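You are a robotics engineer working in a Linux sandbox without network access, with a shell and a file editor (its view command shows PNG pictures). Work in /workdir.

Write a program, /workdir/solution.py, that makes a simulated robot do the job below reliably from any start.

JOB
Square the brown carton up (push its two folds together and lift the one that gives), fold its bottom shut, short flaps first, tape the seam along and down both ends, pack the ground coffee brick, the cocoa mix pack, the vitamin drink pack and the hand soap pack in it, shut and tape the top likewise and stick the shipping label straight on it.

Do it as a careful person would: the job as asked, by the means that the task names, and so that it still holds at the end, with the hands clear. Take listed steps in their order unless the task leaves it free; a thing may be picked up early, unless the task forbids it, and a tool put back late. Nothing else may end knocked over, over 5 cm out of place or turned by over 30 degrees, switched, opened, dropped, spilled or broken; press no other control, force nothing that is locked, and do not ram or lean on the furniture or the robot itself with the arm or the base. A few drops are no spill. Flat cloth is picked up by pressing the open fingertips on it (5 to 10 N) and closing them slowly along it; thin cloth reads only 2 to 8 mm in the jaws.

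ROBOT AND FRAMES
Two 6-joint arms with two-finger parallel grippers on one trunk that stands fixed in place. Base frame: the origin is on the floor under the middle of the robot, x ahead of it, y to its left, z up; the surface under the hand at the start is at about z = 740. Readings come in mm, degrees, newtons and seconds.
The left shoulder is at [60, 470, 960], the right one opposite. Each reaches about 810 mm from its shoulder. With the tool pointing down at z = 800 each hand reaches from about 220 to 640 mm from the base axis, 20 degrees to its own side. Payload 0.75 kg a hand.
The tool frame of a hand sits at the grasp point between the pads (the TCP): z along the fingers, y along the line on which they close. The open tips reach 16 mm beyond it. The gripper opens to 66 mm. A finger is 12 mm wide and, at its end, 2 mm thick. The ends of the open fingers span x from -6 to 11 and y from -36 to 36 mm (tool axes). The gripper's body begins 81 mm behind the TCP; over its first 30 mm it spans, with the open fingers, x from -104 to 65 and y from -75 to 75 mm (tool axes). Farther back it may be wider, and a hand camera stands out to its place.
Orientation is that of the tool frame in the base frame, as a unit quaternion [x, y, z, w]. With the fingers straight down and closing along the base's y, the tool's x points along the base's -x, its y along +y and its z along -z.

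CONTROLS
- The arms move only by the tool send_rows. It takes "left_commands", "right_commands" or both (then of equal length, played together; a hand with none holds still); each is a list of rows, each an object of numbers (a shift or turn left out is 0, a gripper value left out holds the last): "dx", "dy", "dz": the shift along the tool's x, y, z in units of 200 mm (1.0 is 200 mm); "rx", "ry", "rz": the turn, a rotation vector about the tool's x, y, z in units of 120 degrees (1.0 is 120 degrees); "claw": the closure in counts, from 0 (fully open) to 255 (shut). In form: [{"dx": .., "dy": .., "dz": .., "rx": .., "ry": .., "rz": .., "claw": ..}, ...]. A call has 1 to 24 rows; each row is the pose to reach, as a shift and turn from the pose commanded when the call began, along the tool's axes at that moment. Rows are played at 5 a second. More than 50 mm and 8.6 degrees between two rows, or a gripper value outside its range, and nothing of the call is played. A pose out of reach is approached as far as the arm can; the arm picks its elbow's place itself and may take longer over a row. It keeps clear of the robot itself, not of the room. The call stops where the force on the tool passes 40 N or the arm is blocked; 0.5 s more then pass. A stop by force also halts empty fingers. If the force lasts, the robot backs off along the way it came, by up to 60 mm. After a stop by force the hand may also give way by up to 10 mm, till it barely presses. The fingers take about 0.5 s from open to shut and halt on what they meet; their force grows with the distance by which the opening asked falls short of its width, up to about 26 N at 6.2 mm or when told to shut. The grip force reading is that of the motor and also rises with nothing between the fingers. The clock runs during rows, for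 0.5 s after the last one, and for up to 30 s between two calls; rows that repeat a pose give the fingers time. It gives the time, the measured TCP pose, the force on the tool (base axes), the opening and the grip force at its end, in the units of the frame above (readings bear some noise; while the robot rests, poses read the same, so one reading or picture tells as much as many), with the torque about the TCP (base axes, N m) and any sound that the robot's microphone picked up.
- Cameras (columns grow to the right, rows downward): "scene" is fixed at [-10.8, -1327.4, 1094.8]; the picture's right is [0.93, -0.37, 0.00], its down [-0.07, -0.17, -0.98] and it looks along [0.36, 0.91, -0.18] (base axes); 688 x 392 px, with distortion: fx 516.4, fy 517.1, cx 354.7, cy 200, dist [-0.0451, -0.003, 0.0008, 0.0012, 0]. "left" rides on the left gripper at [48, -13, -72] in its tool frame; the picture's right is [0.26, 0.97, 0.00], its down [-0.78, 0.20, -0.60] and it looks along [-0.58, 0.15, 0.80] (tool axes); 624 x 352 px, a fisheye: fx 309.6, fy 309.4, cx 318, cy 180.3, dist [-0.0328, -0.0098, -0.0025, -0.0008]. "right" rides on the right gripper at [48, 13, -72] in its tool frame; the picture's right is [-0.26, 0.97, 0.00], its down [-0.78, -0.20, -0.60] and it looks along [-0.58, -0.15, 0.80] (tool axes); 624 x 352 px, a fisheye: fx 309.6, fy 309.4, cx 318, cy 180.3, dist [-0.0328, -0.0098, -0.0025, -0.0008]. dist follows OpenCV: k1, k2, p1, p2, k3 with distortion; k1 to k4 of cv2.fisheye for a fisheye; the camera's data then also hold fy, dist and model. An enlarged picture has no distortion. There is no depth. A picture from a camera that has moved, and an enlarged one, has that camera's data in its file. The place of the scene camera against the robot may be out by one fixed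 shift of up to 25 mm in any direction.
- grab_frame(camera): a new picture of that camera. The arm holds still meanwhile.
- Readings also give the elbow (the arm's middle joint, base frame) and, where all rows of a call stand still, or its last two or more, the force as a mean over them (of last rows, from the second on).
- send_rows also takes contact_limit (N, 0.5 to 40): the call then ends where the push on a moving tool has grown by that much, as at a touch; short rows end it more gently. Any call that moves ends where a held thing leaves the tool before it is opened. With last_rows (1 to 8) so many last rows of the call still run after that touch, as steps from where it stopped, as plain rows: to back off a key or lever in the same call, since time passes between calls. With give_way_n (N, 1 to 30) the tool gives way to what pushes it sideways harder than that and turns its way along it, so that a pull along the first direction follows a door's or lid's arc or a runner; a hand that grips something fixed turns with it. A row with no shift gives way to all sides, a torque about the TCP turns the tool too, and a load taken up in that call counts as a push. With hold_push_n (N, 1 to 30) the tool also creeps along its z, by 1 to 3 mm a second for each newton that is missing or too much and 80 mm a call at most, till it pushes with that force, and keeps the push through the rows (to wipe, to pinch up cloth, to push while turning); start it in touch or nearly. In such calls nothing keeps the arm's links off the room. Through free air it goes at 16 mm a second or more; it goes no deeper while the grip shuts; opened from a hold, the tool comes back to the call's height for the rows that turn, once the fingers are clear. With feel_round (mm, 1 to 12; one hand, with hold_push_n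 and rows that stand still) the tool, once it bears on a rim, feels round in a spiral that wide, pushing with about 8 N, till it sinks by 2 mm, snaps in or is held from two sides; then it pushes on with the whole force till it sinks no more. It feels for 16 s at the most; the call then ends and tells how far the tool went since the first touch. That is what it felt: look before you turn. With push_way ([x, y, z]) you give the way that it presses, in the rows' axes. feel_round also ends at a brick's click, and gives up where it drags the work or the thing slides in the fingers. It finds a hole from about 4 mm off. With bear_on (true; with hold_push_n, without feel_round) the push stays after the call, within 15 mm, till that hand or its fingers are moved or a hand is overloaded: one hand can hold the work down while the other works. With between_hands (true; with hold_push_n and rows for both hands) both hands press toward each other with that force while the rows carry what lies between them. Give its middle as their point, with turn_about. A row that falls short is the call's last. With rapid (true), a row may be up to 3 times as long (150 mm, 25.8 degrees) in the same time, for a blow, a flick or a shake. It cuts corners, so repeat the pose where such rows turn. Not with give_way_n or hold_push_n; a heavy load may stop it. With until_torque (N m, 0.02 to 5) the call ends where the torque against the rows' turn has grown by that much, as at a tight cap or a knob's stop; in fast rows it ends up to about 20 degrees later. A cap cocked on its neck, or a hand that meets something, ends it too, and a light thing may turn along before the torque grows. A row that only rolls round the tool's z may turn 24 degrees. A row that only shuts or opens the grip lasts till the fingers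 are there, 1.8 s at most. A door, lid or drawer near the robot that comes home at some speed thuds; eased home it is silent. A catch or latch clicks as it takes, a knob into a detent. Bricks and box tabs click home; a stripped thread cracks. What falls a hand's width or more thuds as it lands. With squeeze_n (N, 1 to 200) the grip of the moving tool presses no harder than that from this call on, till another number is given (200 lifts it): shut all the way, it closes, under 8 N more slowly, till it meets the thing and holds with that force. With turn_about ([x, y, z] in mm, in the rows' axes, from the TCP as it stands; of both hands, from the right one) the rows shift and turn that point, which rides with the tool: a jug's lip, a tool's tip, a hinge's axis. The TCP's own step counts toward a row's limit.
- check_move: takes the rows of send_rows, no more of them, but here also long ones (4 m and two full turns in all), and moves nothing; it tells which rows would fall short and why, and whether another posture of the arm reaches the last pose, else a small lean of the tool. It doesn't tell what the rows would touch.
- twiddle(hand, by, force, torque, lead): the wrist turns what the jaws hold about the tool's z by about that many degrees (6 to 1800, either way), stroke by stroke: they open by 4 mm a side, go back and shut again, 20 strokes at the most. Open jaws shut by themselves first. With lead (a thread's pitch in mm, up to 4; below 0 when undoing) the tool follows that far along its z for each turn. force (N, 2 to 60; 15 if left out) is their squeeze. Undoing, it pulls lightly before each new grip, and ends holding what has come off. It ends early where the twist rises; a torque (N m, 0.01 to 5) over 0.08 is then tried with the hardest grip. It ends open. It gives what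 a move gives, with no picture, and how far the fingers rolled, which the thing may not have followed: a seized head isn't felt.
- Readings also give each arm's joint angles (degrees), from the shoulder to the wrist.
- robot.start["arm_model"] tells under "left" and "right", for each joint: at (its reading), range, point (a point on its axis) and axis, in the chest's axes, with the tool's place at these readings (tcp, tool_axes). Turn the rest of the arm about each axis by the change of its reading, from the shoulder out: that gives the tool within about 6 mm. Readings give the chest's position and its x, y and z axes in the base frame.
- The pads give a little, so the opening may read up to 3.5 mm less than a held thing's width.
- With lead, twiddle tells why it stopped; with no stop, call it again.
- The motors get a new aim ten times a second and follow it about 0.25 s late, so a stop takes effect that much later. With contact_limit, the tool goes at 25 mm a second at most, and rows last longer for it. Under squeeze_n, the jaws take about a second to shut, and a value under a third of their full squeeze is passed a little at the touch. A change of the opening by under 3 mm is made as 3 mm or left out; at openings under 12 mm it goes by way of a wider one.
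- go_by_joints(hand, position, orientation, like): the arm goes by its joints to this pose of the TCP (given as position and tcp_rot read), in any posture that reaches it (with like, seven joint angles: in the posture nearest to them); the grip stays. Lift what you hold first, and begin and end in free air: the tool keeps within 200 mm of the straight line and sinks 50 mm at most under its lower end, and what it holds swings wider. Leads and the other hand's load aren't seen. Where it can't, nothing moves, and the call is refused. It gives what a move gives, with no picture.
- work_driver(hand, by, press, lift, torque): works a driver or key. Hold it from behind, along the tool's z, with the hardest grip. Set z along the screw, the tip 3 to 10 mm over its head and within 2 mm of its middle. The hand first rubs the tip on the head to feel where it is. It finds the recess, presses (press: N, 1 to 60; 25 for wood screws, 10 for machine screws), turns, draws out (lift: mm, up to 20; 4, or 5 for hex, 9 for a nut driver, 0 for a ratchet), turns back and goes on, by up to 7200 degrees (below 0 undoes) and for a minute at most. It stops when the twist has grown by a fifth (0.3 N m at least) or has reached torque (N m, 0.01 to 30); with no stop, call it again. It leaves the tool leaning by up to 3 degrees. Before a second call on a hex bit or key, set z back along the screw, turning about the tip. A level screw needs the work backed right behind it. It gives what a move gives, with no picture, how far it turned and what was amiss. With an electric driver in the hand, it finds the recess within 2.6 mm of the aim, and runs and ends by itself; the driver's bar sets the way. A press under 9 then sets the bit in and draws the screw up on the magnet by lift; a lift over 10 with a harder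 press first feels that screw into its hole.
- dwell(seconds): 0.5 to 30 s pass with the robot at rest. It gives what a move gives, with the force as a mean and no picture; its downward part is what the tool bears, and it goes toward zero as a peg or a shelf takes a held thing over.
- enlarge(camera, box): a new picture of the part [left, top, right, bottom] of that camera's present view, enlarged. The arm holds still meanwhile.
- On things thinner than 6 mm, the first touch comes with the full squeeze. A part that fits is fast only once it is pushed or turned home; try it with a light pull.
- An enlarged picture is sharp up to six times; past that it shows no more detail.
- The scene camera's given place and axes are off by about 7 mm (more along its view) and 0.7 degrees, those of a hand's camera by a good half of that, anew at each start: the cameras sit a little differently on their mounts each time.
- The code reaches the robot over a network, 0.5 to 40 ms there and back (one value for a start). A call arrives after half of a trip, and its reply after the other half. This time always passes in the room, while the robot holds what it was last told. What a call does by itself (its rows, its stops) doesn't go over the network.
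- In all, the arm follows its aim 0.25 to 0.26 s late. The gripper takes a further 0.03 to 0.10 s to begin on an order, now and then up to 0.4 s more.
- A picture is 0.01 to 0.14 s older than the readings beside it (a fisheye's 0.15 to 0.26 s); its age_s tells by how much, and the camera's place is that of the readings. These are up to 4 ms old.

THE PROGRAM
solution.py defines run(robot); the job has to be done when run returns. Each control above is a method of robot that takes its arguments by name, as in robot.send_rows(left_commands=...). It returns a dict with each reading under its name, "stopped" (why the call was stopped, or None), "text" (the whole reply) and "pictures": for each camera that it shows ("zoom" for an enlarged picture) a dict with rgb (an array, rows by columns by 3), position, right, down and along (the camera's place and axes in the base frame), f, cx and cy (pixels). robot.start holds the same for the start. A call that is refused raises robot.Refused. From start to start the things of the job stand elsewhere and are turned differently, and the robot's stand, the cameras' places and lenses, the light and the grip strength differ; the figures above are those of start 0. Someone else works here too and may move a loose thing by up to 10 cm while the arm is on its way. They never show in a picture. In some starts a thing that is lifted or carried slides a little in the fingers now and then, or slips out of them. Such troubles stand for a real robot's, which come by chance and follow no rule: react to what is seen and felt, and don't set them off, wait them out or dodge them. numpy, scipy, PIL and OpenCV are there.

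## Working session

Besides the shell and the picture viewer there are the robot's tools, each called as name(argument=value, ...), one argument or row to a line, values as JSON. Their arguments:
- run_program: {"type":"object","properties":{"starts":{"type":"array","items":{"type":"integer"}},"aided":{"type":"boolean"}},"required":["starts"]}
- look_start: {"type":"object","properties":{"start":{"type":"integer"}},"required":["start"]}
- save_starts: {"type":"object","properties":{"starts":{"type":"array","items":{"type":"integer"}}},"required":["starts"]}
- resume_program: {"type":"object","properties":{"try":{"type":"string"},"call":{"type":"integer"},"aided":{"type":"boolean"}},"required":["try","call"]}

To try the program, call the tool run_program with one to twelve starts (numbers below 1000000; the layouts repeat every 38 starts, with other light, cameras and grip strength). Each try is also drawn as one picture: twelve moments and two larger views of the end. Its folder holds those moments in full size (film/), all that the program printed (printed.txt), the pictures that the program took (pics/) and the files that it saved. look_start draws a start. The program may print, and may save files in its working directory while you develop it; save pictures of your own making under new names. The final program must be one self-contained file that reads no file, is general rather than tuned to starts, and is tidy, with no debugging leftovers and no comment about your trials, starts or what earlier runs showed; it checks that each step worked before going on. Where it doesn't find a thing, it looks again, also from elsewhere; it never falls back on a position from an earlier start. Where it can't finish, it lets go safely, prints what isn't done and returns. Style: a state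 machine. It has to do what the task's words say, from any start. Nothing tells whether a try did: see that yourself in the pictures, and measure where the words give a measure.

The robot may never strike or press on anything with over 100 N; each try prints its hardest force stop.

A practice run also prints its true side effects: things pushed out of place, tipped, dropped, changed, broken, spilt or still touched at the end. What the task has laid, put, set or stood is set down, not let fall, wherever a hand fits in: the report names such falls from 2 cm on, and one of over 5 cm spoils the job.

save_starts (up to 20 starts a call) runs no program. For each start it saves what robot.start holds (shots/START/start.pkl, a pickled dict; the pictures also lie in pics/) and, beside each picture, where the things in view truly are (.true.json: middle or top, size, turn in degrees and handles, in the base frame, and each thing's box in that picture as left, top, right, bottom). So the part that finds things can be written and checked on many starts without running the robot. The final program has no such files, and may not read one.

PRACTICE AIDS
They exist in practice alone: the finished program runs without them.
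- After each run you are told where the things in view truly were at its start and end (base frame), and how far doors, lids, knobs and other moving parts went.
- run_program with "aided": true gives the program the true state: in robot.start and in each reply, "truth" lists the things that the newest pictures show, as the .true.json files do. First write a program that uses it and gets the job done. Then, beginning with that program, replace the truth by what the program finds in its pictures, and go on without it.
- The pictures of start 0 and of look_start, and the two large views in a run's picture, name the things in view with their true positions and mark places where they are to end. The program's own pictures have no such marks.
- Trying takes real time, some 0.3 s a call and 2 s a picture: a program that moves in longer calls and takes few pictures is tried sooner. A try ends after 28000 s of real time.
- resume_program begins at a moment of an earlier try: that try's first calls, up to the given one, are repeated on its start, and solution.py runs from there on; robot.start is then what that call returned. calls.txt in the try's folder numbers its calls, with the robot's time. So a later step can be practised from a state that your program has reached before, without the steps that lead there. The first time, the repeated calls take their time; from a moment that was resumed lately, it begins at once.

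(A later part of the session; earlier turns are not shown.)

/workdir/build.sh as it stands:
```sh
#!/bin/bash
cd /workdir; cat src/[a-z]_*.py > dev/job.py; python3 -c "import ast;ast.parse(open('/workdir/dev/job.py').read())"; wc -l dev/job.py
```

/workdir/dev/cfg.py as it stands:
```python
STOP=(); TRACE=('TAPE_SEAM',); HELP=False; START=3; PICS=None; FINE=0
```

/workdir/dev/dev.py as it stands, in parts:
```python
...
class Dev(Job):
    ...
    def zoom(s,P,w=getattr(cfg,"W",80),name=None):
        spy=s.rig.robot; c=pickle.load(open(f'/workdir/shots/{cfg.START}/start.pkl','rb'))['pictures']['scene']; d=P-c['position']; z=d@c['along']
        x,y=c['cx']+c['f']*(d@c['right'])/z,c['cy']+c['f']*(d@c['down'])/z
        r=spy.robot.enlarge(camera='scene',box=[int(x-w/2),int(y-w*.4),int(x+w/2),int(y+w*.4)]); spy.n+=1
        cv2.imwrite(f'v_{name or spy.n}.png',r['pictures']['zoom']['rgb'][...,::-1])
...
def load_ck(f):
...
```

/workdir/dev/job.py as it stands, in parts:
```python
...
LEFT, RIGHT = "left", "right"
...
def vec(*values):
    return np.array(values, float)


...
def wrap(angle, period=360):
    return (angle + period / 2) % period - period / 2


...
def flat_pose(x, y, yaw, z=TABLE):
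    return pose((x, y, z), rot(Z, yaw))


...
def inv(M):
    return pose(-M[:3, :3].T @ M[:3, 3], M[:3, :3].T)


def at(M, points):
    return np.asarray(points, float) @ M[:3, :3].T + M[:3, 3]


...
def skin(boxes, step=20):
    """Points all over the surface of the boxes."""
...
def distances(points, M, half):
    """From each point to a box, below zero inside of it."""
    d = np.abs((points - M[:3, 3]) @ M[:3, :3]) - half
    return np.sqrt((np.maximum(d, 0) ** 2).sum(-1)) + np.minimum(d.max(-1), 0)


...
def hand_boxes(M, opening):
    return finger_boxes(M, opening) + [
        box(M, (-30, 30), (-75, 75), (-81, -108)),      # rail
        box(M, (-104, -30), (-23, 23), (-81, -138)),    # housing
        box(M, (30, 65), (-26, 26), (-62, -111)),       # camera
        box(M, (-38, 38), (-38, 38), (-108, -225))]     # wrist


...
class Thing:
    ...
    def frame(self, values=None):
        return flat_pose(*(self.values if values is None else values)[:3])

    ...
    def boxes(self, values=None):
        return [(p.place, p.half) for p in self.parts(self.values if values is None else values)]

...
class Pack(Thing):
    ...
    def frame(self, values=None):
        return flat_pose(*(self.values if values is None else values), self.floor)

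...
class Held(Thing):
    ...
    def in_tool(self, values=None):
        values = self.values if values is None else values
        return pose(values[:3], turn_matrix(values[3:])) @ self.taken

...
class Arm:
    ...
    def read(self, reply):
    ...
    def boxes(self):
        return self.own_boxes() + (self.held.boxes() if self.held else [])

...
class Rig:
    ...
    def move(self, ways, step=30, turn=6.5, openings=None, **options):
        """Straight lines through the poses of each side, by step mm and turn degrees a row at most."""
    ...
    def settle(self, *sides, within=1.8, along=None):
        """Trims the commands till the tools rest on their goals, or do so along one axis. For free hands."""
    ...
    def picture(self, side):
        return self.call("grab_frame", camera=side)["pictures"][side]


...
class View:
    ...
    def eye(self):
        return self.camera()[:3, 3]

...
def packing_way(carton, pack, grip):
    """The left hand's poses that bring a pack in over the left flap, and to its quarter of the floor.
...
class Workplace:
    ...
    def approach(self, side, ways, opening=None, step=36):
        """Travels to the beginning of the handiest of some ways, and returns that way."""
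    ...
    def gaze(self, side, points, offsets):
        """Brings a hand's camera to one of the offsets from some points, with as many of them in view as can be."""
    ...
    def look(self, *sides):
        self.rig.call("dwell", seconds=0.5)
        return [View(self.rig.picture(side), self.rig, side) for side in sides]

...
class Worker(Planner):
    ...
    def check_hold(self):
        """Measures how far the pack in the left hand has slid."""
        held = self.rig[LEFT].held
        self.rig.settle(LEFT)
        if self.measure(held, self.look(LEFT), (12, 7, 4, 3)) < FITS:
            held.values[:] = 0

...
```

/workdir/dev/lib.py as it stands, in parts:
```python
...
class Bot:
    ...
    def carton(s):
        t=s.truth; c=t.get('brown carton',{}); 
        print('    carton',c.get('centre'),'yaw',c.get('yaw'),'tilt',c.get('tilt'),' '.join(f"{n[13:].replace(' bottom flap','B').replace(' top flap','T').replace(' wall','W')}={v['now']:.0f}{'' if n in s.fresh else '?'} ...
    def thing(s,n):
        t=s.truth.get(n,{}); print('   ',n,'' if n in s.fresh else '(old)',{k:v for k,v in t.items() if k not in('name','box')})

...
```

View /workdir/pics/s.png

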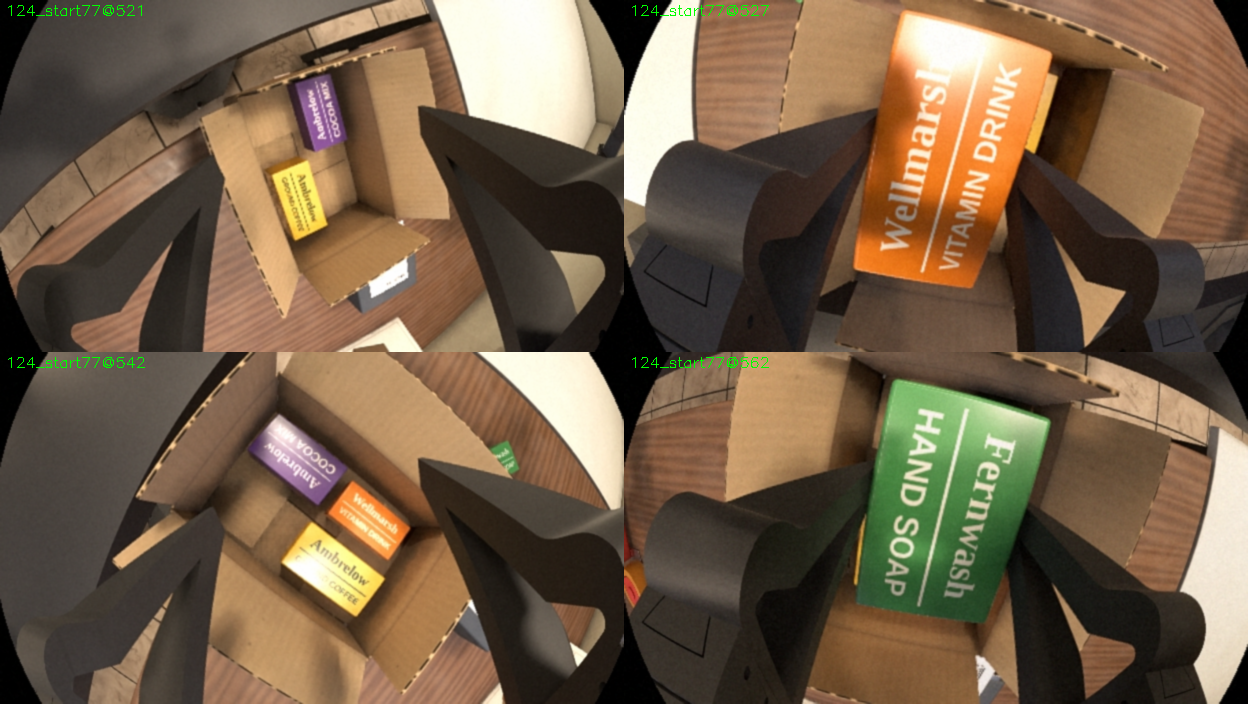

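```bash
cd /workdir; cat > an/rel.py <<'E'
import glob,re,sys,os
for d in sorted(glob.glob('runs/1[12]*_start*')):
    if not os.path.exists(d+'/out.txt') or not os.path.exists(d+'/calls.txt'): continue
    t={}
    for l in open(d+'/calls.txt'):
        m=re.match(r'(\d+) ([\d.]+) s',l)
        if m: t[int(m[1])]=float(m[2])
    L=open(d+'/out.txt').read().split('\n'); st=[(int(m[1]),m[2]) for l in L if (m:=re.match(r'(\d+) t=\d+ (\w+)',l))]
    out=[]
    for (a,s),(b,n) in zip(st,st[1:]):
        if s=='STOW_PACK' and n=='CHECK_PACKS':
            try: out.append(' '.join(f'{t[i]-t[i-1]:.1f}' for i in range(b-3,b+1)))
            except KeyError: pass
    if len(out)>=4: print(d[5:],' | '.join(out))
E
python3 an/rel.py | tail -30; cat dev/exp.py | head -80
```

```text
110_start15 1.3 3.3 5.4 1.2 | 2.7 1.4 3.3 2.4 | 1.1 3.3 5.5 1.1 | 2.7 1.3 3.4 2.6
110_start17 1.1 3.3 5.5 1.5 | 2.7 1.3 3.4 2.4 | 1.1 3.3 5.4 1.5 | 2.7 1.6 3.3 2.6
110_start18 1.3 3.4 5.4 0.9 | 2.7 1.3 3.4 2.6 | 1.4 3.3 5.4 1.2 | 2.7 1.3 3.4 2.8
110_start19 1.2 3.4 5.4 1.1 | 2.7 1.5 3.3 2.5 | 1.1 3.4 5.4 1.3 | 2.9 1.1 3.3 2.6
116_start40 1.7 3.3 5.4 1.1 | 2.7 1.3 3.4 2.8 | 1.3 3.3 5.5 1.2 | 2.7 1.1 3.3 3.0
116_start41 1.3 3.4 5.4 1.1 | 2.8 1.3 3.3 2.8 | 1.1 3.3 5.5 1.1 | 2.9 1.3 3.3 3.0
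116_start42 1.3 3.4 5.5 0.9 | 2.7 1.4 3.4 2.8 | 1.3 3.3 5.5 0.9 | 2.8 1.1 3.3 3.0
116_start44 1.3 3.4 5.4 1.0 | 2.8 1.3 3.4 2.9 | 1.4 3.3 5.5 1.0 | 2.8 1.4 3.3 3.1
116_start45 1.4 3.4 5.4 1.2 | 2.8 1.5 3.4 2.4 | 1.1 3.4 5.4 1.2 | 2.8 1.3 3.4 2.7
116_start46 1.3 3.6 5.4 1.1 | 2.7 1.3 3.4 2.8 | 2.0 3.3 5.4 1.3 | 2.7 1.4 3.3 2.8
116_start48 1.3 3.4 5.4 1.1 | 2.7 1.4 3.3 2.8 | 2.6 3.3 5.5 1.1 | 2.7 1.3 3.4 3.0
122_start49 1.4 3.3 5.4 1.2 | 2.8 1.3 3.3 3.6 | 1.4 3.3 5.5 1.1 | 2.7 1.3 3.4 2.8
122_start50 1.3 3.4 5.4 1.1 | 2.7 1.3 3.4 2.4 | 1.4 3.3 5.4 1.1 | 2.7 1.1 3.3 2.7
122_start51 1.3 3.4 5.4 1.2 | 2.7 1.4 3.3 2.9 | 2.6 3.3 5.5 2.0 | 2.7 1.2 3.3 2.9
122_start52 1.3 3.4 5.4 1.0 | 2.8 1.1 3.4 3.3 | 1.4 3.3 5.5 1.0 | 2.8 1.4 3.3 2.9
122_start53 1.3 3.4 5.4 1.2 | 2.7 1.4 3.3 2.7 | 1.3 3.4 5.5 1.1 | 2.8 1.1 3.3 2.9
122_start54 1.2 3.3 5.5 1.5 | 2.7 1.3 3.4 2.6 | 1.4 3.3 5.5 1.5 | 2.8 1.3 3.3 2.8
122_start55 1.3 3.4 5.4 1.5 | 2.8 1.3 3.4 2.6 | 1.1 3.3 5.5 1.5 | 2.7 1.3 3.4 2.6
122_start56 1.4 3.3 5.5 1.1 | 2.7 1.3 3.4 2.7 | 1.3 3.4 5.4 1.1 | 2.7 1.3 3.4 2.7
124_start57 1.1 3.3 5.4 1.1 | 2.8 1.1 3.3 2.4 | 1.4 3.3 5.4 1.2 | 2.8 1.3 3.3 2.6
124_start76 1.3 3.3 5.5 1.1 | 2.8 1.3 3.4 2.8 | 1.3 3.4 5.4 1.2 | 2.7 1.2 3.3 3.1
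124_start77 1.3 3.4 5.5 0.9 | 2.8 1.3 3.3 2.8 | 1.5 3.3 5.4 1.2 | 3.1 1.1 3.3 2.8
124_start78 1.2 3.5 5.5 1.1 | 2.7 1.4 3.3 2.9 | 1.3 3.4 5.5 1.1 | 2.8 1.4 3.3 3.1
124_start79 1.4 3.3 5.5 1.2 | 2.7 1.4 3.4 2.9 | 1.4 3.3 5.5 1.2 | 2.7 1.2 3.3 3.1
124_start80 1.3 3.4 5.4 1.1 | 2.8 1.3 3.4 2.8 | 1.3 3.4 5.5 0.9 | 2.8 1.5 3.4 3.0
124_start81 1.3 3.3 5.4 1.2 | 2.7 1.3 3.3 2.4 | 1.4 3.5 5.4 1.1 | 2.8 1.3 3.4 2.6
124_start82 1.3 3.3 5.5 1.0 | 2.7 1.3 3.5 2.8 | 1.4 3.3 5.4 0.9 | 2.8 1.3 3.3 3.0
"""Practice harness round job.Job: checkpoints, logs of the views, comparison with the truth."""
import pickle, time, os, glob, importlib
import job
from job import *
np.set_printoptions(precision=1,suppress=True,linewidth=190)
class Spy:
    def __init__(s,robot,n=0,truth=None):
        s.robot=robot; s.n=n; s.start=robot.start; s.Refused=robot.Refused; s.truth=truth or {}; s.fresh=set(); s.pics={}; s.clock=robot.start.get('clock',0); s.note(robot.start)
    def note(s,r):
        if 'truth' in r:
            for t in r['truth']: s.truth[t['name']]=t
            s.fresh={t['name'] for t in r['truth']}
        s.clock=r.get('clock',s.clock)
    def __getattr__(s,name):
        def f(**kw):
            s.n+=1; r=getattr(s.robot,name)(**kw); s.note(r); s.pics.update(r.get('pictures') or {})
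            for l in r['text'].split('\n'):
                if l.startswith(('stopped','heard')) or 'out of reach' in l or 'itself' in l: print(f'   ! {s.n} {l[:130]}')
            return r
        return f
def snapshot(j):
    spy=j.rig.robot; j.rig.robot=None; b=pickle.dumps((j,spy.truth)); j.rig.robot=spy; return b
def run(robot):
    import dev
    dev.run(robot)
```

```bash
cd /workdir; cat dev/dev.py; cat solution.py; cat devmode.sh final.sh
```

```text
from exp import *
import cfg
def true_place(T,t):
    if isinstance(t,Pack): a=T[t.name]; return vec(*a['centre'][:2],a['yaw'])
    if isinstance(t,Carton): a=T['brown carton']; return vec(*a['centre'][:2],a['yaw'])
    if isinstance(t,(Feeder,Label)): a=T['shipping label']; return vec(*a['centre'][:2],a['yaw']+90)
    a=T['red tape gun']; return vec(*at(flat_pose(*a['centre'][:2],a['yaw']),[142,-51,0])[:2],a['yaw'])
def i_(v): return str(np.round(v).astype(int).tolist()).replace(' ','')
class DevRig(Rig):
    def send(s,steps,options):
        n=len(next(iter(steps.values()))); k=getattr(cfg,'FINE',0) or n
        for i in range(0,n,k):
            try: Rig.send(s,{a:b[i:i+k] for a,b in steps.items()},options)
            finally: DevRig.job.trace(steps)
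class Dev(Job):
    def say(s,*a): print(f'  {s.rig.robot.n}',*a,flush=True)
    def look(s,*sides):
        spy=s.rig.robot; V=Job.look(s,*sides)
        meta=[dict(side=v.arm.side,png=cv2.imencode('.png',spy.pics[v.arm.side]['rgb'])[1],f=v.focus[0],fy=v.focus[1],cx=v.middle[0],cy=v.middle[1],dist=v.distortion[-2::-1]) for i,v in enumerate(V)]
        os.makedirs('looks',exist_ok=True); pickle.dump((snapshot(s),meta),open(f'looks/{spy.n:04d}.pkl','wb')); return V
    def measure(s,thing,views,*a,**k):
        v0=thing.values.copy(); ok=Job.measure(s,thing,views,*a,**k); T=s.rig.robot.truth; e=''
        try:
            if isinstance(thing,Held): e='err'+i_(at(thing.frame(),at(inv(thing.thing.frame()),thing.thing.middle()))-T[thing.name.replace('tape gun','red tape gun')]['centre'])
            elif isinstance(thing,Carton) and s.carton.stance!='flat': return ok
            else: d=thing.values[:3]-true_place(T,thing); d[2]=wrap(d[2],180); e='err'+i_(d)
        except KeyError: pass
        s.say('see',thing.name[:6],('' if ok>FITS else 'BAD ')+'%d/%d'%s.support,i_(thing.values),'by',i_(thing.values-v0),e); return ok
    def true_carton(s):
        T=s.rig.robot.truth; a=T.get('brown carton')
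        if not a: return ''
        o=f"T{i_(a['centre'])} yaw {a['yaw']:.0f} tilt {a['tilt']:.0f} "
        o+=' '.join(f"{n.split()[2][0]}{n.split()[3][0].upper()}{v['now']:.0f}" for n,v in sorted(T.items()) if 'now' in v and n.startswith('brown') and abs(v['now'])>.9 and ('wall' not in n or 'left' in n))
        return o
    def zoom(s,P,w=getattr(cfg,"W",80),name=None):
        spy=s.rig.robot; c=pickle.load(open(f'/workdir/shots/{cfg.START}/start.pkl','rb'))['pictures']['scene']; d=P-c['position']; z=d@c['along']
        x,y=c['cx']+c['f']*(d@c['right'])/z,c['cy']+c['f']*(d@c['down'])/z
        r=spy.robot.enlarge(camera='scene',box=[int(x-w/2),int(y-w*.4),int(x+w/2),int(y+w*.4)]); spy.n+=1
        cv2.imwrite(f'v_{name or spy.n}.png',r['pictures']['zoom']['rgb'][...,::-1])
    def trace(s,steps):
        spy=s.rig.robot
        if s.state.name not in cfg.TRACE: return
        if cfg.PICS and (P:=cfg.PICS(s,steps)) is not None: s.zoom(P)
        F=inv(s.carton.frame() if s.carton.lies() else s.carton.mouth()); o=''
        for k in steps: a=s.rig[k]; o+=f"{k[0]}{i_(at(F@a.tool(),END))} lag{i_(F[:3,:3]@a.lag())} F{i_(F[:3,:3]@a.force)} w{a.width:.0f} "
        h=s.rig[RIGHT].held
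        if h and h.name=='tape gun' and s.state.name!='TAPE_SEAM':
            t=spy.truth['red tape gun']; M=inv(s.rig[RIGHT].tool()); c,hd=at(M,t['centre']),at(M,t['handles'][0]); d=unit((c-hd)*(1,0,1))
            s.say('roller gun z %.0f tilt %d'%(t['centre'][2],t['tilt']),'pivot %.0f along %.0f depth %.0f'%(np.degrees(np.arctan2(d[2],d[0]))-30,-hd@d,hd[0]*d[2]-hd[2]*d[0]),'y %.0f %.0f'%(c[1],hd[1]),'w',s.rig[RIGHT].width,'g',i_(10*M[:3,:3]@-Z),'red tape gun' in spy.fresh); return
        if h and h.name=='tape gun' and RIGHT in steps:
            t=spy.truth['red tape gun']; G=h.frame(); c=at(G,[-142,51,0]); e=unit(vec(*t['centre'])-t['handles'][0]); a=unit(c-at(G,[-235,34,0]))
            R=turn_matrix(np.degrees(np.cross(a,e))); tr=vec(*t['centre'])+R@(G[:3,3]-c)
            tv=s.true_values(); C=s.carton.moved(tv[:3]).mouth(); Ft=inv(C); ar=s.rig[RIGHT]
            s.say('roller',i_(at(F,G[:3,3])),'true',i_(at(Ft,tr)),'tilt %.0f'%np.degrees(np.arctan2(-(R@G[:3,0])[2],(Ft[:3,:3]@R@G[:3,0])[0])),'lag',i_(F[:3,:3]@ar.lag()),'w%.1f'%ar.width,'box',i_(np.r_[at(F,C[:3,3])[:2],tv[2]-s.carton.values[2],spy.truth['brown carton']['centre'][2]%100])); return
        if s.state.name=='STOW_PACK':
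            h=s.rig[LEFT].held
            if not h: return
            t=spy.truth[h.name]; tv=s.true_values(); C=s.carton.moved(tv[:3]).frame(); a=s.rig[LEFT]
            s.say('pack',i_(at(inv(s.carton.frame()),h.middle())),'true',i_(at(inv(C),t['centre'])),'tilt',t['tilt'],'yaw',int(wrap(t['yaw']-tv[2],180)),'lag',i_(a.lag()),'F',i_(a.force),'box',i_(tv)); return
        if 'LABEL' in s.state.name:
            t=spy.truth['shipping label']; tv=s.true_values(); L=s.carton.moved(tv[:3]).label_place()
            s.say(o,'label',i_(at(inv(L),t['centre'])),'yaw %.0f tilt %.0f'%(wrap(t['yaw']+90-tv[2],180),t['tilt']),i_(np.array(t['foot_top_z'])-L[2,3]),'box',i_(tv[:3])); return
        s.say(o,s.true_carton())
    def step(s):
        DevRig.job=s; s.rig.__class__=DevRig
        spy=s.rig.robot; os.makedirs('ck',exist_ok=True); open(f'ck/{spy.n:04d}_{s.state.name}_t{spy.clock:.0f}.pkl','wb').write(snapshot(s))
        print(f'{spy.n} t={spy.clock:.0f} {s.state.name}',flush=True)
        if s.state.name in cfg.STOP and spy.n!=s.first: raise SystemError('stop')
        return Job.step(s)
    def true_values(s):
        T=s.rig.robot.truth; a=T['brown carton']; c=s.carton; th=T['brown carton left wall']['now']
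        if c.lies(): return np.r_[a['centre'][:2],a['yaw'],th,0,0,0,0]
        end='top' if c.stance=='upright' else 'bottom'; yaw=wrap(a['yaw'],180); th=180-th if end=='top' else th; sn,cs=sincos(th)
        mid=vec(*a['centre'])-rot(Z,yaw)@vec(75*cs,75*sn+1.8,0); names=('right','left','front','back') if end=='top' else ('left','right','front','back')
        return np.r_[mid[:2],yaw,th,[T.get(f'brown carton {n} {end} flap',{'now':np.nan})['now'] for n in names]]
    def inspect(s,*guesses):
        Job.inspect(s,*guesses); t=s.true_values(); e=np.nan_to_num(s.carton.values-t); e[2]=wrap(e[2],180)
        s.say('insp %.2f'%s.share,s.carton.stance[:5],i_(s.carton.values),'err',i_(e),'' if s.rig.robot.truth['brown carton']['tilt'] in (0,90) else 'tilt %s'%s.rig.robot.truth['brown carton']['tilt'])
def load_ck(f):
    j,truth=pickle.load(open(f,'rb'))
    nm=f.split('/')[-1][5:].split('_t')[0]
    if '/ck/' in f and nm in State.__members__: j.state=State[nm]
    class R: start=pickle.load(open('/workdir/shots/0/start.pkl','rb'))
    n=Job(R)
    for a,b in [(j,n),(j.rig,n.rig)]+list(zip(j.things(),n.things()))+[(j.rig[k],n.rig[k]) for k in SIDES]:
        for k,v in b.__dict__.items(): a.__dict__.setdefault(k,v)
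    if j.packing_spot is None and j.closing_spot is not None:
        keep=j.closing_spot,j.squaring_spot; j.choose_spots(); j.closing_spot,j.squaring_spot=keep
    return j,truth
def run(robot):
    if robot.start.get('clock',0)>0:
        def d(f):
            if abs(int(f.split('_t')[-1][:-4])-robot.start['clock'])>4: return 1e9
            j=pickle.load(open(f,'rb'))[0]; return round(sum(norm(j.rig[k].reported[:3,3]-robot.start[k+'_position']) for k in SIDES),1) if 'left_position' in robot.start else 0
        f=min(sorted(glob.glob('/workdir/runs/*/ck/*'),reverse=True),key=d); j,truth=load_ck(f); print(d(f),end=' ')
        if d(f)>8: raise Exception('no checkpoint')
        print('from',f); j.rig.robot=Spy(robot,int(f.split('/')[-1][:4]),truth); j.visits.clear()
    else: j=Dev(Spy(robot))
    j.first=j.rig.robot.n
    try: j.run()
    except SystemError: pass
import trial
if hasattr(trial,'patch'): trial.patch(Dev)
def halt(*a,**k): raise SystemError('halt')
for n in getattr(cfg,'HALT',()): setattr(Dev,n,halt)
import sys
sys.path.insert(0,'/workdir/dev')
def run(robot):
    import exp, contextlib, traceback
    with open('out.txt','w') as f, contextlib.redirect_stdout(f):
        try: exp.run(robot)
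        except Exception: print(traceback.format_exc()[-900:])
#!/bin/bash
cd /workdir; ./build.sh; cp dev/stub.py solution.py
#!/bin/bash
# builds the self-contained solution.py
cd /workdir; ./build.sh; grep -v '#DEV' dev/job.py > solution.py; python3 -c "import ast;ast.parse(open('/workdir/solution.py').read())"; wc -l solution.py
```

```bash
cd /workdir; echo "STOP=('CHECK_PACKS',); TRACE=('STOW_PACK',); HELP=False; START=3; PICS=None; FINE=3" > dev/cfg.py; ./devmode.sh
```

```text
2868 dev/job.py
```

resume_program(
  try="124_start77",
  call=515,
  aided=true,
)

```text
start 77: the program ran to its end; ended at 958 s after 51 calls; force stops 0; side effects: none; picture: runs/125_start77/film.png
truly, at the start (base frame, mm): brown carton middle [376.0, -158.0, 742.0], turned -96.0 degrees; ground coffee brick middle [384.0, 50.0, 760.0], turned -168.0 degrees; brown carton inside top [331.0, -153.0, 818.0], turned -96.0 degrees; cocoa mix pack middle [295.0, 154.0, 758.0], turned 106.0 degrees; vitamin drink pack middle [415.0, 155.0, 755.0], turned 139.0 degrees; hand soap pack middle [520.0, 242.0, 755.0], turned 55.0 degrees; shipping label middle [534.0, 83.0, 815.0], turned -103.0 degrees; brown carton left wall middle [379.0, -123.0, 748.0], turned to 2.0 degrees (shut 90.0, open 0.0); brown carton left bottom flap middle [295.0, -114.0, 748.0], turned to 0.0 degrees (shut 90.0, open 0.0); brown carton front bottom flap middle [287.0, -148.0, 742.0], turned to 0.0 degrees (shut 90.0, open 0.0); brown carton left top flap middle [464.0, -132.0, 748.0], turned to 0.0 degrees (shut 90.0, open 0.0); brown carton back wall middle [360.0, -307.0, 751.0], turned to 178.0 degrees (shut 90.0, open 0.0); brown carton front top flap middle [464.0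, -167.0, 742.0], turned to 0.0 degrees (shut 90.0, open 0.0); brown carton back bottom flap middle [272.0, -298.0, 751.0], turned to 0.0 degrees (shut 90.0, open 0.0); brown carton back top flap middle [448.0, -316.0, 751.0], turned to 0.0 degrees (shut 90.0, open 0.0); label feeder middle [560.0, 78.0, 777.0], turned -103.0 degrees
truly, at the end (base frame, mm): brown carton middle [347.0, 120.0, 792.0], turned -9.0 degrees; ground coffee brick middle [382.0, 7.0, 767.0], turned -9.0 degrees; brown carton inside top [335.0, 44.0, 748.0], turned -9.0 degrees; vitamin drink pack middle [392.0, 76.0, 762.0], turned -8.0 degrees; hand soap pack middle [520.0, 242.0, 755.0], turned 55.0 degrees; shipping label middle [534.0, 83.0, 815.0], turned -103.0 degrees; brown carton front top flap middle [350.0, 140.0, 875.0], turned to -31.8 degrees (shut 90.0, open 0.0); red tape gun middle [518.0, -566.0, 769.0], turned -1.0 degrees; brown carton back top flap middle [325.0, -54.0, 874.0], turned to -35.3 degrees (shut 90.0, open 0.0); brown carton right top flap middle [448.0, 26.0, 877.0], turned to -0.0 degrees (shut 90.0, open 0.0); brown carton left top flap middle [227.0, 61.0, 877.0], turned to 0.0 degrees (shut 90.0, open 0.0)
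truly, parts that move: brown carton left wall turns from 90 (shut) to 0 (open) degrees: 2 at the start, 2 to 135 on the way, 87.4 at the end; brown carton left bottom flap turns from 90 (shut) to 0 (open) degrees: 0 at the start, 0 to 136.1 on the way, 89.8 at the end; brown carton front bottom flap turns from 90 (shut) to 0 (open) degrees: 0 at the start, -68.1 to 90.3 on the way, 90.2 at the end; brown carton left top flap turns from 90 (shut) to 0 (open) degrees: 0 at the start, 0 to 0 on the way, 0 at the end; brown carton back wall turns from 90 (shut) to 0 (open) degrees: 178 at the start, 45 to 178 on the way, 92.6 at the end; brown carton front top flap turns from 90 (shut) to 0 (open) degrees: 0 at the start, -46.6 to 2.8 on the way, -31.8 at the end; brown carton back bottom flap turns from 90 (shut) to 0 (open) degrees: 0 at the start, -67.8 to 90.8 on the way, 90 at the end; brown carton back top flap turns from 90 (shut) to 0 (open) degrees: 0 at the start, -54.7 to 4.8 on the way, -35.3 at the end
```

```bash
cd /workdir; cat runs/125_start77/out.txt | cut -c1-200 | tail -30
```

```text
  521 pack [109,345,74] true [108,345,76] tilt 1 yaw 10 lag [1,-1,5] F [-1,0,-3] box [336,48,-9,93,0,0,-32,-35]
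  522 pack [109,345,74] true [108,345,76] tilt 1 yaw 10 lag [1,-1,5] F [-1,0,-3] box [336,48,-9,93,0,0,-32,-35]
  524 insp 0.79 uprig [337,49,-8,92,-2,-3,-32,-38] err [1,2,1,-1,-2,-3,0,-3] 
  525 pack [109,344,75] true [109,346,77] tilt 1 yaw 10 lag [2,-1,6] F [1,0,-2] box [336,48,-9,93,0,0,-32,-35]
  526 pack [109,344,75] true [109,346,77] tilt 1 yaw 10 lag [2,-1,7] F [1,0,-2] box [336,48,-9,93,0,0,-32,-35]
  527 pack [109,344,76] true [109,346,78] tilt 1 yaw 10 lag [2,-1,7] F [2,-1,-2] box [336,48,-9,93,0,0,-32,-35]
  528 pack [109,344,76] true [109,346,78] tilt 1 yaw 10 lag [2,-1,7] F [3,0,-3] box [336,48,-9,93,0,0,-32,-35]
  529 pack [108,338,133] true [108,339,135] tilt 1 yaw 5 lag [108,294,-77] F [0,0,-4] box [336,48,-9,93,0,0,-32,-35]
  530 pack [112,312,143] true [112,313,146] tilt 4 yaw -11 lag [108,267,-66] F [-1,0,-4] box [336,48,-9,93,0,0,-32,-35]
  531 pack [115,287,154] true [114,288,156] tilt 5 yaw -28 lag [107,242,-55] F [0,0,-2] box [336,48,-9,93,0,0,-32,-35]
  532 pack [117,261,166] true [116,261,168] tilt 7 yaw -44 lag [104,215,-44] F [2,-1,-2] box [336,48,-9,93,0,0,-32,-35]
  533 pack [117,233,178] true [116,232,180] tilt 8 yaw -60 lag [100,188,-32] F [0,1,-3] box [336,48,-9,93,0,0,-32,-35]
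  534 pack [114,205,189] true [112,204,191] tilt 8 yaw -77 lag [92,161,-20] F [-1,0,-3] box [336,48,-9,93,0,0,-32,-35]
  535 pack [109,178,202] true [107,177,204] tilt 7 yaw 86 lag [82,134,-7] F [-1,0,-3] box [336,48,-9,93,0,0,-32,-35]
  536 pack [103,150,215] true [101,149,216] tilt 6 yaw 70 lag [72,107,5] F [-1,1,-3] box [336,48,-9,93,0,0,-32,-35]
  537 pack [93,121,227] true [90,121,228] tilt 5 yaw 53 lag [57,80,17] F [0,0,-3] box [336,48,-9,93,0,0,-32,-35]
  538 pack [82,94,241] true [79,94,242] tilt 3 yaw 37 lag [41,55,31] F [1,0,-3] box [336,48,-9,93,0,0,-32,-35]
  539 pack [70,68,255] true [67,68,255] tilt 3 yaw 21 lag [25,31,45] F [0,-1,-2] box [336,48,-9,93,0,0,-32,-35]
  540 pack [53,41,268] true [50,41,269] tilt 5 yaw 5 lag [4,7,59] F [1,0,-2] box [336,48,-9,93,0,0,-32,-35]
  541 pack [50,33,210] true [47,34,210] tilt 6 yaw 0 lag [0,0,0] F [0,0,0] box [336,48,-9,93,0,0,-32,-35]
  543 see vitami 26/47 [-2,0,-1,1,0,1] by [-2,0,-1,1,0,1] err[1,1,0]
  544 pack [49,27,172] true [49,27,172] tilt 8 yaw 1 lag [1,13,50] F [0,-2,1] box [336,48,-9,93,0,0,-32,-35]
  545 pack [50,18,136] true [49,18,136] tilt 10 yaw 1 lag [0,4,14] F [-3,6,0] box [336,48,-9,93,0,0,-32,-35]
  546 pack [50,16,123] true [51,17,124] tilt 11 yaw 1 lag [0,2,1] F [-3,5,0] box [336,48,-9,93,0,0,-32,-35]
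  547 pack [50,14,122] true [51,15,123] tilt 11 yaw 1 lag [0,0,0] F [-2,6,-1] box [336,48,-9,93,0,0,-32,-35]
  548 pack [49,20,97] true [49,20,98] tilt 13 yaw 1 lag [-3,-11,62] F [1,-1,0] box [336,48,-9,93,0,0,-32,-35]
  549 pack [48,26,74] true [49,27,74] tilt 16 yaw 1 lag [-3,-6,38] F [0,-1,1] box [336,48,-9,93,0,0,-32,-35]
  550 pack [48,32,51] true [49,33,51] tilt 17 yaw 1 lag [-2,0,15] F [0,0,1] box [336,48,-9,93,0,0,-32,-35]
  551 pack [49,32,42] true [50,33,42] tilt 17 yaw 0 lag [-1,-1,6] F [-2,3,14] box [336,48,-9,93,0,0,-32,-35]
566 t=958 CHECK_PACKS
```

```bash
cd /workdir; grep -n "def hand_boxes" -B3 -A28 src/a_geometry.py; grep -n "def finger_boxes" -A16 src/a_geometry.py; grep -n "def pack_grip" -A8 src/e_ways.py; cat > /tmp/a.py <<'E'
import sys; sys.path.insert(0,'dev')
import glob, dev
from job import *
np.set_printoptions(precision=0,suppress=True)
for f in sorted(glob.glob('runs/12[24]*/ck/*STOW_PACK*')):
    j,t=dev.load_ck(f); h=j.rig[LEFT].held
    if not h: continue
    g=inv(h.in_tool()); way=packing_way(j.carton,h.thing,g); M=way[-1]; F=inv(j.carton.frame())
    pts=at(M,skin(hand_boxes(np.eye(4),h.thing.size[1]),6))
    cl=[distances(pts,*b).min() for b in j.carton.boxes()]
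    lean=np.degrees(np.arctan2(g[0,2],-g[2,2]))
    print(f.split('/')[1][4:],h.name[:6],'lean',round(lean),'tcp',g[:3,3],'x',round(g[0,0]),np.array(cl))
E
python3 /tmp/a.py | head -70
```

```text
276-                (z[0] + spare, z[1])) for s in (-1, 1) for z, x, thick in sections]
277-
278-
279:def hand_boxes(M, opening):
280-    return finger_boxes(M, opening) + [
281-        box(M, (-30, 30), (-75, 75), (-81, -108)),      # rail
282-        box(M, (-104, -30), (-23, 23), (-81, -138)),    # housing
283-        box(M, (30, 65), (-26, 26), (-62, -111)),       # camera
284-        box(M, (-38, 38), (-38, 38), (-108, -225))]     # wrist
272:def finger_boxes(M, opening, spare=0.0):
273-    sections = (((16, 0), (-6, 11), 7), ((0, -20), (-12, 15), 15), ((-20, -40), (-17, 20), 28),
274-                ((-40, -81), (-22, 24), 35))
275-    return [box(M, (x[0] - spare, x[1] + spare), (s * (opening / 2 - spare), s * (opening / 2 + thick + spare)),
276-                (z[0] + spare, z[1])) for s in (-1, 1) for z, x, thick in sections]
277-
278-
279-def hand_boxes(M, opening):
280-    return finger_boxes(M, opening) + [
281-        box(M, (-30, 30), (-75, 75), (-81, -108)),      # rail
282-        box(M, (-104, -30), (-23, 23), (-81, -138)),    # housing
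283-        box(M, (30, 65), (-26, 26), (-62, -111)),       # camera
284-        box(M, (-38, 38), (-38, 38), (-108, -225))]     # wrist
20:def pack_grip(pack, flip, lean, offset):
21-    """A hand's pose on a pack, in the pack's frame. With a lean above zero the housing hangs low."""
22-    return pose(R=rot(Z, flip)) @ pose((offset, 0, pack.size[2] - 3), leant(-X, lean, X))
23-
24-
25-def top_press(side, point, lean, azimuth=0):
26-    """The shut fingers press on a level face, leant toward their shoulder with the camera's side down."""
27-    home = rot(Z, azimuth) @ toward_shoulder(side, point)
28-    return placed(point, leant(home, lean, home), EDGE)
start49 ground lean 15 tcp [-3.  0. 38.] x 1 [28. 15. 24. 35. 24. 79.  6.  6. 28.  3.  4. 28.]
start49 cocoa  lean -15 tcp [ 5. -0. 32.] x -1 [32. 19. 74. 26. 18. 19.  0.  1. 23.  6.  6. 23.]
start49 vitami lean -15 tcp [ 5. -0. 28.] x -1 [24. 18. 15. 29. 20. 69.  2.  5. 19.  6.  6. 20.]
start49 hand s lean -6 tcp [16. -0. 27.] x -1 [32. 26. 63. 20. 18. 15.  6.  6. 19.  3.  5. 18.]
start50 ground lean 15 tcp [-4.  0. 37.] x 1 [28. 17. 23. 34. 19. 77.  6.  6. 27.  3.  3. 27.]
start50 cocoa  lean 15 tcp [-4.  0. 33.] x 1 [33. 21. 75. 26. 17. 20.  1.  1. 24.  6.  6. 24.]
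start50 vitami lean -3 tcp [-25.   0.  27.] x 1 [17. 15. 14. 41. 35. 56.  3.  5. 18.  6.  6. 19.]
start50 hand s lean 15 tcp [-5.  0. 27.] x 1 [29. 19. 69. 23. 17. 14.  6.  6. 19.  2.  5. 18.]
start51 ground lean 3 tcp [28. -0. 38.] x -1 [20. 18. 25. 48. 32. 57.  9.  7. 29.  5.  8. 29.]
start51 cocoa  lean -15 tcp [ 6. -0. 34.] x -1 [31. 21. 74. 27. 19. 20.  2.  1. 24.  6.  6. 24.]
start51 vitami lean -3 tcp [-28.   0.  26.] x 1 [19. 19. 14. 39. 33. 53.  3.  5. 18.  6.  6. 19.]
start51 hand s lean 15 tcp [-4.  0. 28.] x 1 [30. 21. 70. 23. 17. 14.  6.  6. 19.  2.  5. 18.]
start52 ground lean -15 tcp [ 4. -0. 37.] x -1 [28. 17. 23. 34. 19. 77.  6.  6. 27.  3.  3. 27.]
start52 cocoa  lean -15 tcp [ 3. -0. 33.] x -1 [34. 22. 76. 25. 16. 20.  1.  1. 24.  6.  6. 24.]
start52 vitami lean -3 tcp [-24.   0.  27.] x 1 [16. 14. 14. 42. 36. 56.  4.  5. 18.  6.  6. 19.]
start52 hand s lean 15 tcp [-6.  0. 28.] x 1 [28. 18. 69. 24. 19. 14.  6.  6. 19.  2.  5. 18.]
start53 ground lean 22 tcp [ 5.  0. 37.] x 1 [33. 19. 23. 30. 17. 77.  6.  6. 27.  1.  1. 27.]
start53 cocoa  lean 15 tcp [-4.  0. 33.] x 1 [33. 23. 75. 25. 17. 19.  1.  1. 23.  6.  6. 23.]
start53 vitami lean 15 tcp [-3.  0. 28.] x 1 [22. 17. 15. 31. 20. 71.  2.  5. 19.  6.  6. 20.]
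start53 hand s lean 3 tcp [25. -0. 27.] x -1 [42. 36. 56. 17. 14. 14.  6.  6. 19.  4.  5. 18.]
start54 ground lean 15 tcp [-3.  0. 38.] x 1 [29. 16. 24. 35. 23. 78.  6.  6. 28.  3.  5. 28.]
start54 cocoa  lean 15 tcp [-7.  0. 32.] x 1 [30. 19. 72. 27. 20. 19.  0.  1. 23.  6.  6. 23.]
start54 vitami lean -15 tcp [ 4. -0. 28.] x -1 [23. 18. 14. 30. 20. 70.  2.  5. 18.  6.  6. 19.]
start54 hand s lean -15 tcp [ 3. -0. 28.] x -1 [31. 21. 71. 22. 17. 15.  6.  6. 20.  2.  5. 19.]
start55 ground lean -15 tcp [ 7. -0. 40.] x -1 [32. 20. 26. 32. 19. 77.  6.  6. 30.  4.  6. 30.]
start55 cocoa  lean -3 tcp [-26.   0.  35.] x 1 [47. 35. 57. 18. 16. 22.  4.  7. 26.  7.  7. 26.]
start55 vitami lean -3 tcp [-26.   0.  28.] x 1 [18. 17. 15. 41. 35. 55.  4.  5. 19.  6.  6. 20.]
start55 hand s lean 15 tcp [-5.  0. 27.] x 1 [29. 20. 69. 22. 18. 13.  6.  6. 18.  2.  5. 17.]
start56 ground lean -15 tcp [ 4. -0. 37.] x -1 [29. 16. 24. 34. 21. 78.  6.  6. 28.  3.  4. 28.]
start56 cocoa  lean 15 tcp [-4.  0. 31.] x 1 [32. 20. 74. 25. 17. 18.  0.  1. 22.  6.  6. 22.]
start56 vitami lean -3 tcp [-25.   0.  26.] x 1 [16. 15. 13. 41. 35. 55.  3.  5. 17.  6.  6. 18.]
start56 hand s lean 15 tcp [-4.  0. 27.] x 1 [30. 19. 70. 22. 17. 13.  6.  6. 19.  2.  5. 17.]
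start57 ground lean -15 tcp [ 4. -0. 38.] x -1 [29. 17. 24. 34. 20. 77.  6.  6. 28.  3.  4. 28.]
start57 cocoa  lean 15 tcp [-4.  0. 34.] x 1 [33. 21. 76. 26. 17. 20.  2.  1. 24.  6.  6. 24.]
start57 vitami lean -15 tcp [ 4. -0. 28.] x -1 [23. 17. 15. 30. 19. 70.  2.  5. 19.  6.  6. 20.]
start57 hand s lean -15 tcp [ 5. -0. 27.] x -1 [29. 19. 69. 23. 18. 14.  6.  6. 19.  2.  5. 18.]
start76 ground lean -15 tcp [ 3. -0. 37.] x -1 [28. 16. 23. 35. 23. 78.  6.  6. 27.  3.  3. 27.]
start76 cocoa  lean -15 tcp [ 4. -0. 35.] x -1 [33. 21. 76. 27. 17. 21.  2.  2. 25.  6.  6. 25.]
start76 vitami lean 15 tcp [-3.  0. 29.] x 1 [23. 16. 15. 31. 20. 72.  2.  5. 19.  6.  6. 20.]
start76 hand s lean -15 tcp [ 3. -0. 27.] x -1 [31. 20. 71. 21. 16. 14.  6.  6. 19.  2.  5. 18.]
start77 ground lean -15 tcp [ 4. -0. 37.] x -1 [28. 17. 23. 34. 23. 77.  6.  6. 27.  3.  4. 27.]
start77 cocoa  lean 15 tcp [-4.  0. 33.] x 1 [33. 21. 75. 25. 17. 20.  1.  1. 24.  6.  6. 24.]
start77 vitami lean 15 tcp [-3.  0. 28.] x 1 [22. 16. 15. 31. 22. 71.  2.  5. 19.  6.  6. 20.]
start77 hand s lean -15 tcp [ 4. -0. 25.] x -1 [29. 19. 69. 22. 18. 12.  6.  6. 18.  1.  5. 16.]
start78 ground lean -15 tcp [ 4. -0. 37.] x -1 [28. 18. 23. 34. 21. 77.  6.  6. 27.  3.  4. 27.]
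start78 cocoa  lean -3 tcp [-27.   0.  33.] x 1 [45. 35. 56. 18. 16. 20.  3.  5. 23.  6.  6. 23.]
start78 vitami lean -22 tcp [-4.  0. 27.] x -1 [27. 20. 13. 23. 15. 66.  1.  5. 17.  6.  6. 18.]
start78 hand s lean 15 tcp [-4.  0. 27.] x 1 [30. 21. 70. 22. 17. 14.  6.  6. 19.  2.  5. 18.]
start79 ground lean 15 tcp [-2.  0. 38.] x 1 [28. 15. 24. 36. 25. 79.  6.  6. 28.  3.  5. 28.]
start79 cocoa  lean 6 tcp [-17.   0.  32.] x 1 [35. 27. 65. 21. 18. 19.  2.  3. 23.  6.  6. 23.]
start79 vitami lean 6 tcp [-16.   0.  27.] x 1 [20. 17. 14. 32. 27. 63.  3.  5. 18.  6.  6. 19.]
start79 hand s lean -15 tcp [ 4. -0. 26.] x -1 [30. 20. 70. 22. 17. 13.  6.  6. 18.  2.  5. 17.]
start80 ground lean 15 tcp [-5.  0. 37.] x 1 [29. 17. 24. 33. 22. 77.  6.  6. 28.  3.  4. 28.]
start80 cocoa  lean -15 tcp [ 3. -0. 33.] x -1 [33. 20. 76. 25. 17. 20.  1.  1. 24.  6.  6. 24.]
start80 vitami lean -15 tcp [ 4. -0. 28.] x -1 [22. 17. 14. 30. 20. 70.  2.  5. 18.  6.  6. 19.]
start80 hand s lean 15 tcp [-3.  0. 26.] x 1 [30. 20. 70. 21. 17. 13.  6.  6. 18.  2.  5. 17.]
start81 ground lean 15 tcp [-4.  0. 38.] x 1 [29. 17. 24. 35. 21. 78.  6.  6. 28.  3.  5. 28.]
start81 cocoa  lean -15 tcp [ 2. -0. 36.] x -1 [35. 24. 78. 26. 15. 22.  2.  3. 26.  6.  6. 26.]
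start81 vitami lean -3 tcp [-28.   0.  27.] x 1 [20. 19. 15. 39. 32. 54.  4.  5. 19.  6.  6. 20.]
start81 hand s lean -15 tcp [ 4. -0. 27.] x -1 [30. 20. 70. 22. 17. 13.  6.  6. 19.  2.  5. 17.]
start82 ground lean 6 tcp [-16.   0.  37.] x 1 [23. 18. 25. 38. 32. 69.  7.  7. 28.  4.  8. 28.]
start82 cocoa  lean -15 tcp [ 4. -0. 34.] x -1 [33. 23. 75. 26. 18. 20.  2.  1. 24.  6.  6. 24.]
start82 vitami lean 15 tcp [-3.  0. 28.] x 1 [22. 17. 15. 31. 22. 71.  2.  5. 19.  6.  6. 20.]
start82 hand s lean 3 tcp [26. -0. 28.] x -1 [41. 35. 55. 18. 17. 15.  6.  6. 20.  4.  5. 19.]
start82 hand s lean 22 tcp [ 5.  0. 28.] x 1 [25. 18. 67. 26. 19. 14.  6.  6. 19.  1.  5. 18.]
```

```bash
cd /workdir; cat dev/trial.py | head -30; cat > dev/trial.py <<'E'
from job import *
def patch(Dev):
    def stow(self, pack):
        rig, arm = self.rig, self.rig[LEFT]
        held = arm.held
        self.approach(LEFT, [packing_way(self.carton, pack, inv(held.in_tool()))], step=28)
        self.check_hold()
        way = packing_way(self.carton, pack, inv(held.in_tool()))
        rig.move({LEFT: way[1]}, 14)
        rig.settle(LEFT)
        rig.move({LEFT: way[2:]}, 9)
        cv2.imwrite('v_l.png',rig.picture(LEFT)['rgb'][...,::-1])
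        F=self.carton.frame()
        for k,off in enumerate([(0,-330,200),(-200,-250,250)]):
            try:
                self.gaze(RIGHT, at(F,[[0,0,100],[100,70,100],[-100,70,150]]), [F[:3,:3]@vec(*off)])
                self.look(RIGHT)
                cv2.imwrite(f'v_r{k}.png',rig.picture(RIGHT)['rgb'][...,::-1])
            except Trouble as e: print(e)
        self.zoom(at(F,(0,40,120)),150,'z')
        raise SystemError
    Dev.stow=stow
E
echo "STOP=('CHECK_PACKS',); TRACE=('STOW_PACK',); HELP=False; START=1; PICS=None; FINE=0" > dev/cfg.py; ls shots | tr '\n' ' '
```

```text
0 1 10 11 12 13 14 15 16 17 18 19 2 3 4 5 6 7 8 9 
```

resume_program(
  try="124_start77",
  call=515,
  aided=true,
)

```text
start 77: the program ran to its end; ended at 934 s after 26 calls; force stops 0; side effects: wj vitamins is still touched; wj coffee is still touched; wj vitamins does not stay where it was left; picture: runs/126_start77/film.png
truly, at the start (base frame, mm): brown carton middle [376.0, -158.0, 742.0], turned -96.0 degrees; ground coffee brick middle [384.0, 50.0, 760.0], turned -168.0 degrees; brown carton inside top [331.0, -153.0, 818.0], turned -96.0 degrees; cocoa mix pack middle [295.0, 154.0, 758.0], turned 106.0 degrees; vitamin drink pack middle [415.0, 155.0, 755.0], turned 139.0 degrees; hand soap pack middle [520.0, 242.0, 755.0], turned 55.0 degrees; shipping label middle [534.0, 83.0, 815.0], turned -103.0 degrees; brown carton left wall middle [379.0, -123.0, 748.0], turned to 2.0 degrees (shut 90.0, open 0.0); brown carton left bottom flap middle [295.0, -114.0, 748.0], turned to 0.0 degrees (shut 90.0, open 0.0); brown carton front bottom flap middle [287.0, -148.0, 742.0], turned to 0.0 degrees (shut 90.0, open 0.0); brown carton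 left top flap middle [464.0, -132.0, 748.0], turned to 0.0 degrees (shut 90.0, open 0.0); brown carton back wall middle [360.0, -307.0, 751.0], turned to 178.0 degrees (shut 90.0, open 0.0); brown carton front top flap middle [464.0, -167.0, 742.0], turned to 0.0 degrees (shut 90.0, open 0.0); brown carton back bottom flap middle [272.0, -298.0, 751.0], turned to 0.0 degrees (shut 90.0, open 0.0); brown carton back top flap middle [448.0, -316.0, 751.0], turned to 0.0 degrees (shut 90.0, open 0.0); label feeder middle [560.0, 78.0, 777.0], turned -103.0 degrees
truly, at the end (base frame, mm): brown carton middle [345.0, 124.0, 792.0], turned -9.0 degrees; ground coffee brick middle [381.0, 10.0, 767.0], turned -8.0 degrees; brown carton inside top [334.0, 48.0, 748.0], turned -9.0 degrees; cocoa mix pack middle [289.0, 92.0, 765.0], turned 171.0 degrees; vitamin drink pack middle [393.0, 76.0, 773.0], turned -8.0 degrees; hand soap pack middle [520.0, 242.0, 755.0], turned 55.0 degrees; shipping label middle [534.0, 83.0, 815.0], turned -103.0 degrees; brown carton right bottom flap middle [409.0, 35.0, 745.0], turned to 89.7 degrees (shut 90.0, open 0.0); brown carton right wall middle [447.0, 31.0, 792.0], turned to 87.4 degrees (shut 90.0, open 0.0); brown carton front bottom flap middle [339.0, 86.0, 742.0], turned to 90.1 degrees (shut 90.0, open 0.0); brown carton back bottom flap middle [334.0, 9.0, 742.0], turned to 90.0 degrees (shut 90.0, open 0.0); brown carton right top flap middle [447.0, 31.0, 877.0], turned to -0.0 degrees (shut 90.0, open 0.0); brown carton back wall middle [328.0, -29.0, 792.0], turned to 92.6 degrees (shut 90.0, open 0.0); brown carton front top flap middle [348.0, 144.0, 875.0], turned to -31.8 degrees (shut 90.0, open 0.0); brown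 carton left bottom flap middle [264.0, 61.0, 745.0], turned to 89.8 degrees (shut 90.0, open 0.0); brown carton back top flap middle [325.0, -50.0, 874.0], turned to -35.3 degrees (shut 90.0, open 0.0)
truly, parts that move: brown carton left wall turns from 90 (shut) to 0 (open) degrees: 2 at the start, 2 to 87.4 on the way, 87.4 at the end; brown carton left bottom flap turns from 90 (shut) to 0 (open) degrees: 0 at the start, 0 to 89.9 on the way, 89.8 at the end; brown carton front bottom flap turns from 90 (shut) to 0 (open) degrees: 0 at the start, 0 to 90.2 on the way, 90.1 at the end; brown carton left top flap turns from 90 (shut) to 0 (open) degrees: 0 at the start, 0 to 0 on the way, 0 at the end; brown carton back wall turns from 90 (shut) to 0 (open) degrees: 178 at the start, 92.6 to 178 on the way, 92.6 at the end; brown carton front top flap turns from 90 (shut) to 0 (open) degrees: 0 at the start, -31.8 to 0 on the way, -31.8 at the end; brown carton back bottom flap turns from 90 (shut) to 0 (open) degrees: 0 at the start, 0 to 90 on the way, 90 at the end; brown carton back top flap turns from 90 (shut) to 0 (open) degrees: 0 at the start, -35.3 to 0 on the way, -35.3 at the end
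```

```bash
cd /workdir; cat > an/packs.py <<'E'
import sys; sys.path.insert(0,'dev')
import glob, dev, re
from job import *
np.set_printoptions(precision=0,suppress=True)
for d in sorted(glob.glob('runs/%s_*'%(sys.argv[1] if len(sys.argv)>1 else '12[24]'))):
    fs=sorted(glob.glob(d+'/ck/*'))
    st=[i for i,f in enumerate(fs) if 'STOW' in f]
    if not st: continue
    o=''
    for i in st:
        if i+2>=len(fs) or 'CHECK_PACKS' not in fs[i+1]: continue
        n=dev.load_ck(fs[i])[0].rig[LEFT].held.name
        j,t=dev.load_ck(fs[i+2]); C=flat_pose(*t['brown carton inside']['centre'][:2],t['brown carton']['yaw']) if 'centre' in t['brown carton inside'] else None
        C=flat_pose(*C[:2,3],wrap(t['brown carton']['yaw'],180))
        p=at(inv(C),t[n]['centre']); o+=f"{n[:3]} {p[0]:4.0f} {p[1]:4.0f} {p[2]:3.0f} {wrap(t[n]['yaw']-t['brown carton']['yaw'],180):3.0f} | "
    print(d[5:],o)
E
python3 an/packs.py
```

```text
Traceback (most recent call last):
  File "/workdir/an/packs.py", line 14, in <module>
    C=flat_pose(*C[:2,3],wrap(t['brown carton']['yaw'],180))
                 ~^^^^^^
TypeError: 'NoneType' object is not subscriptable
```

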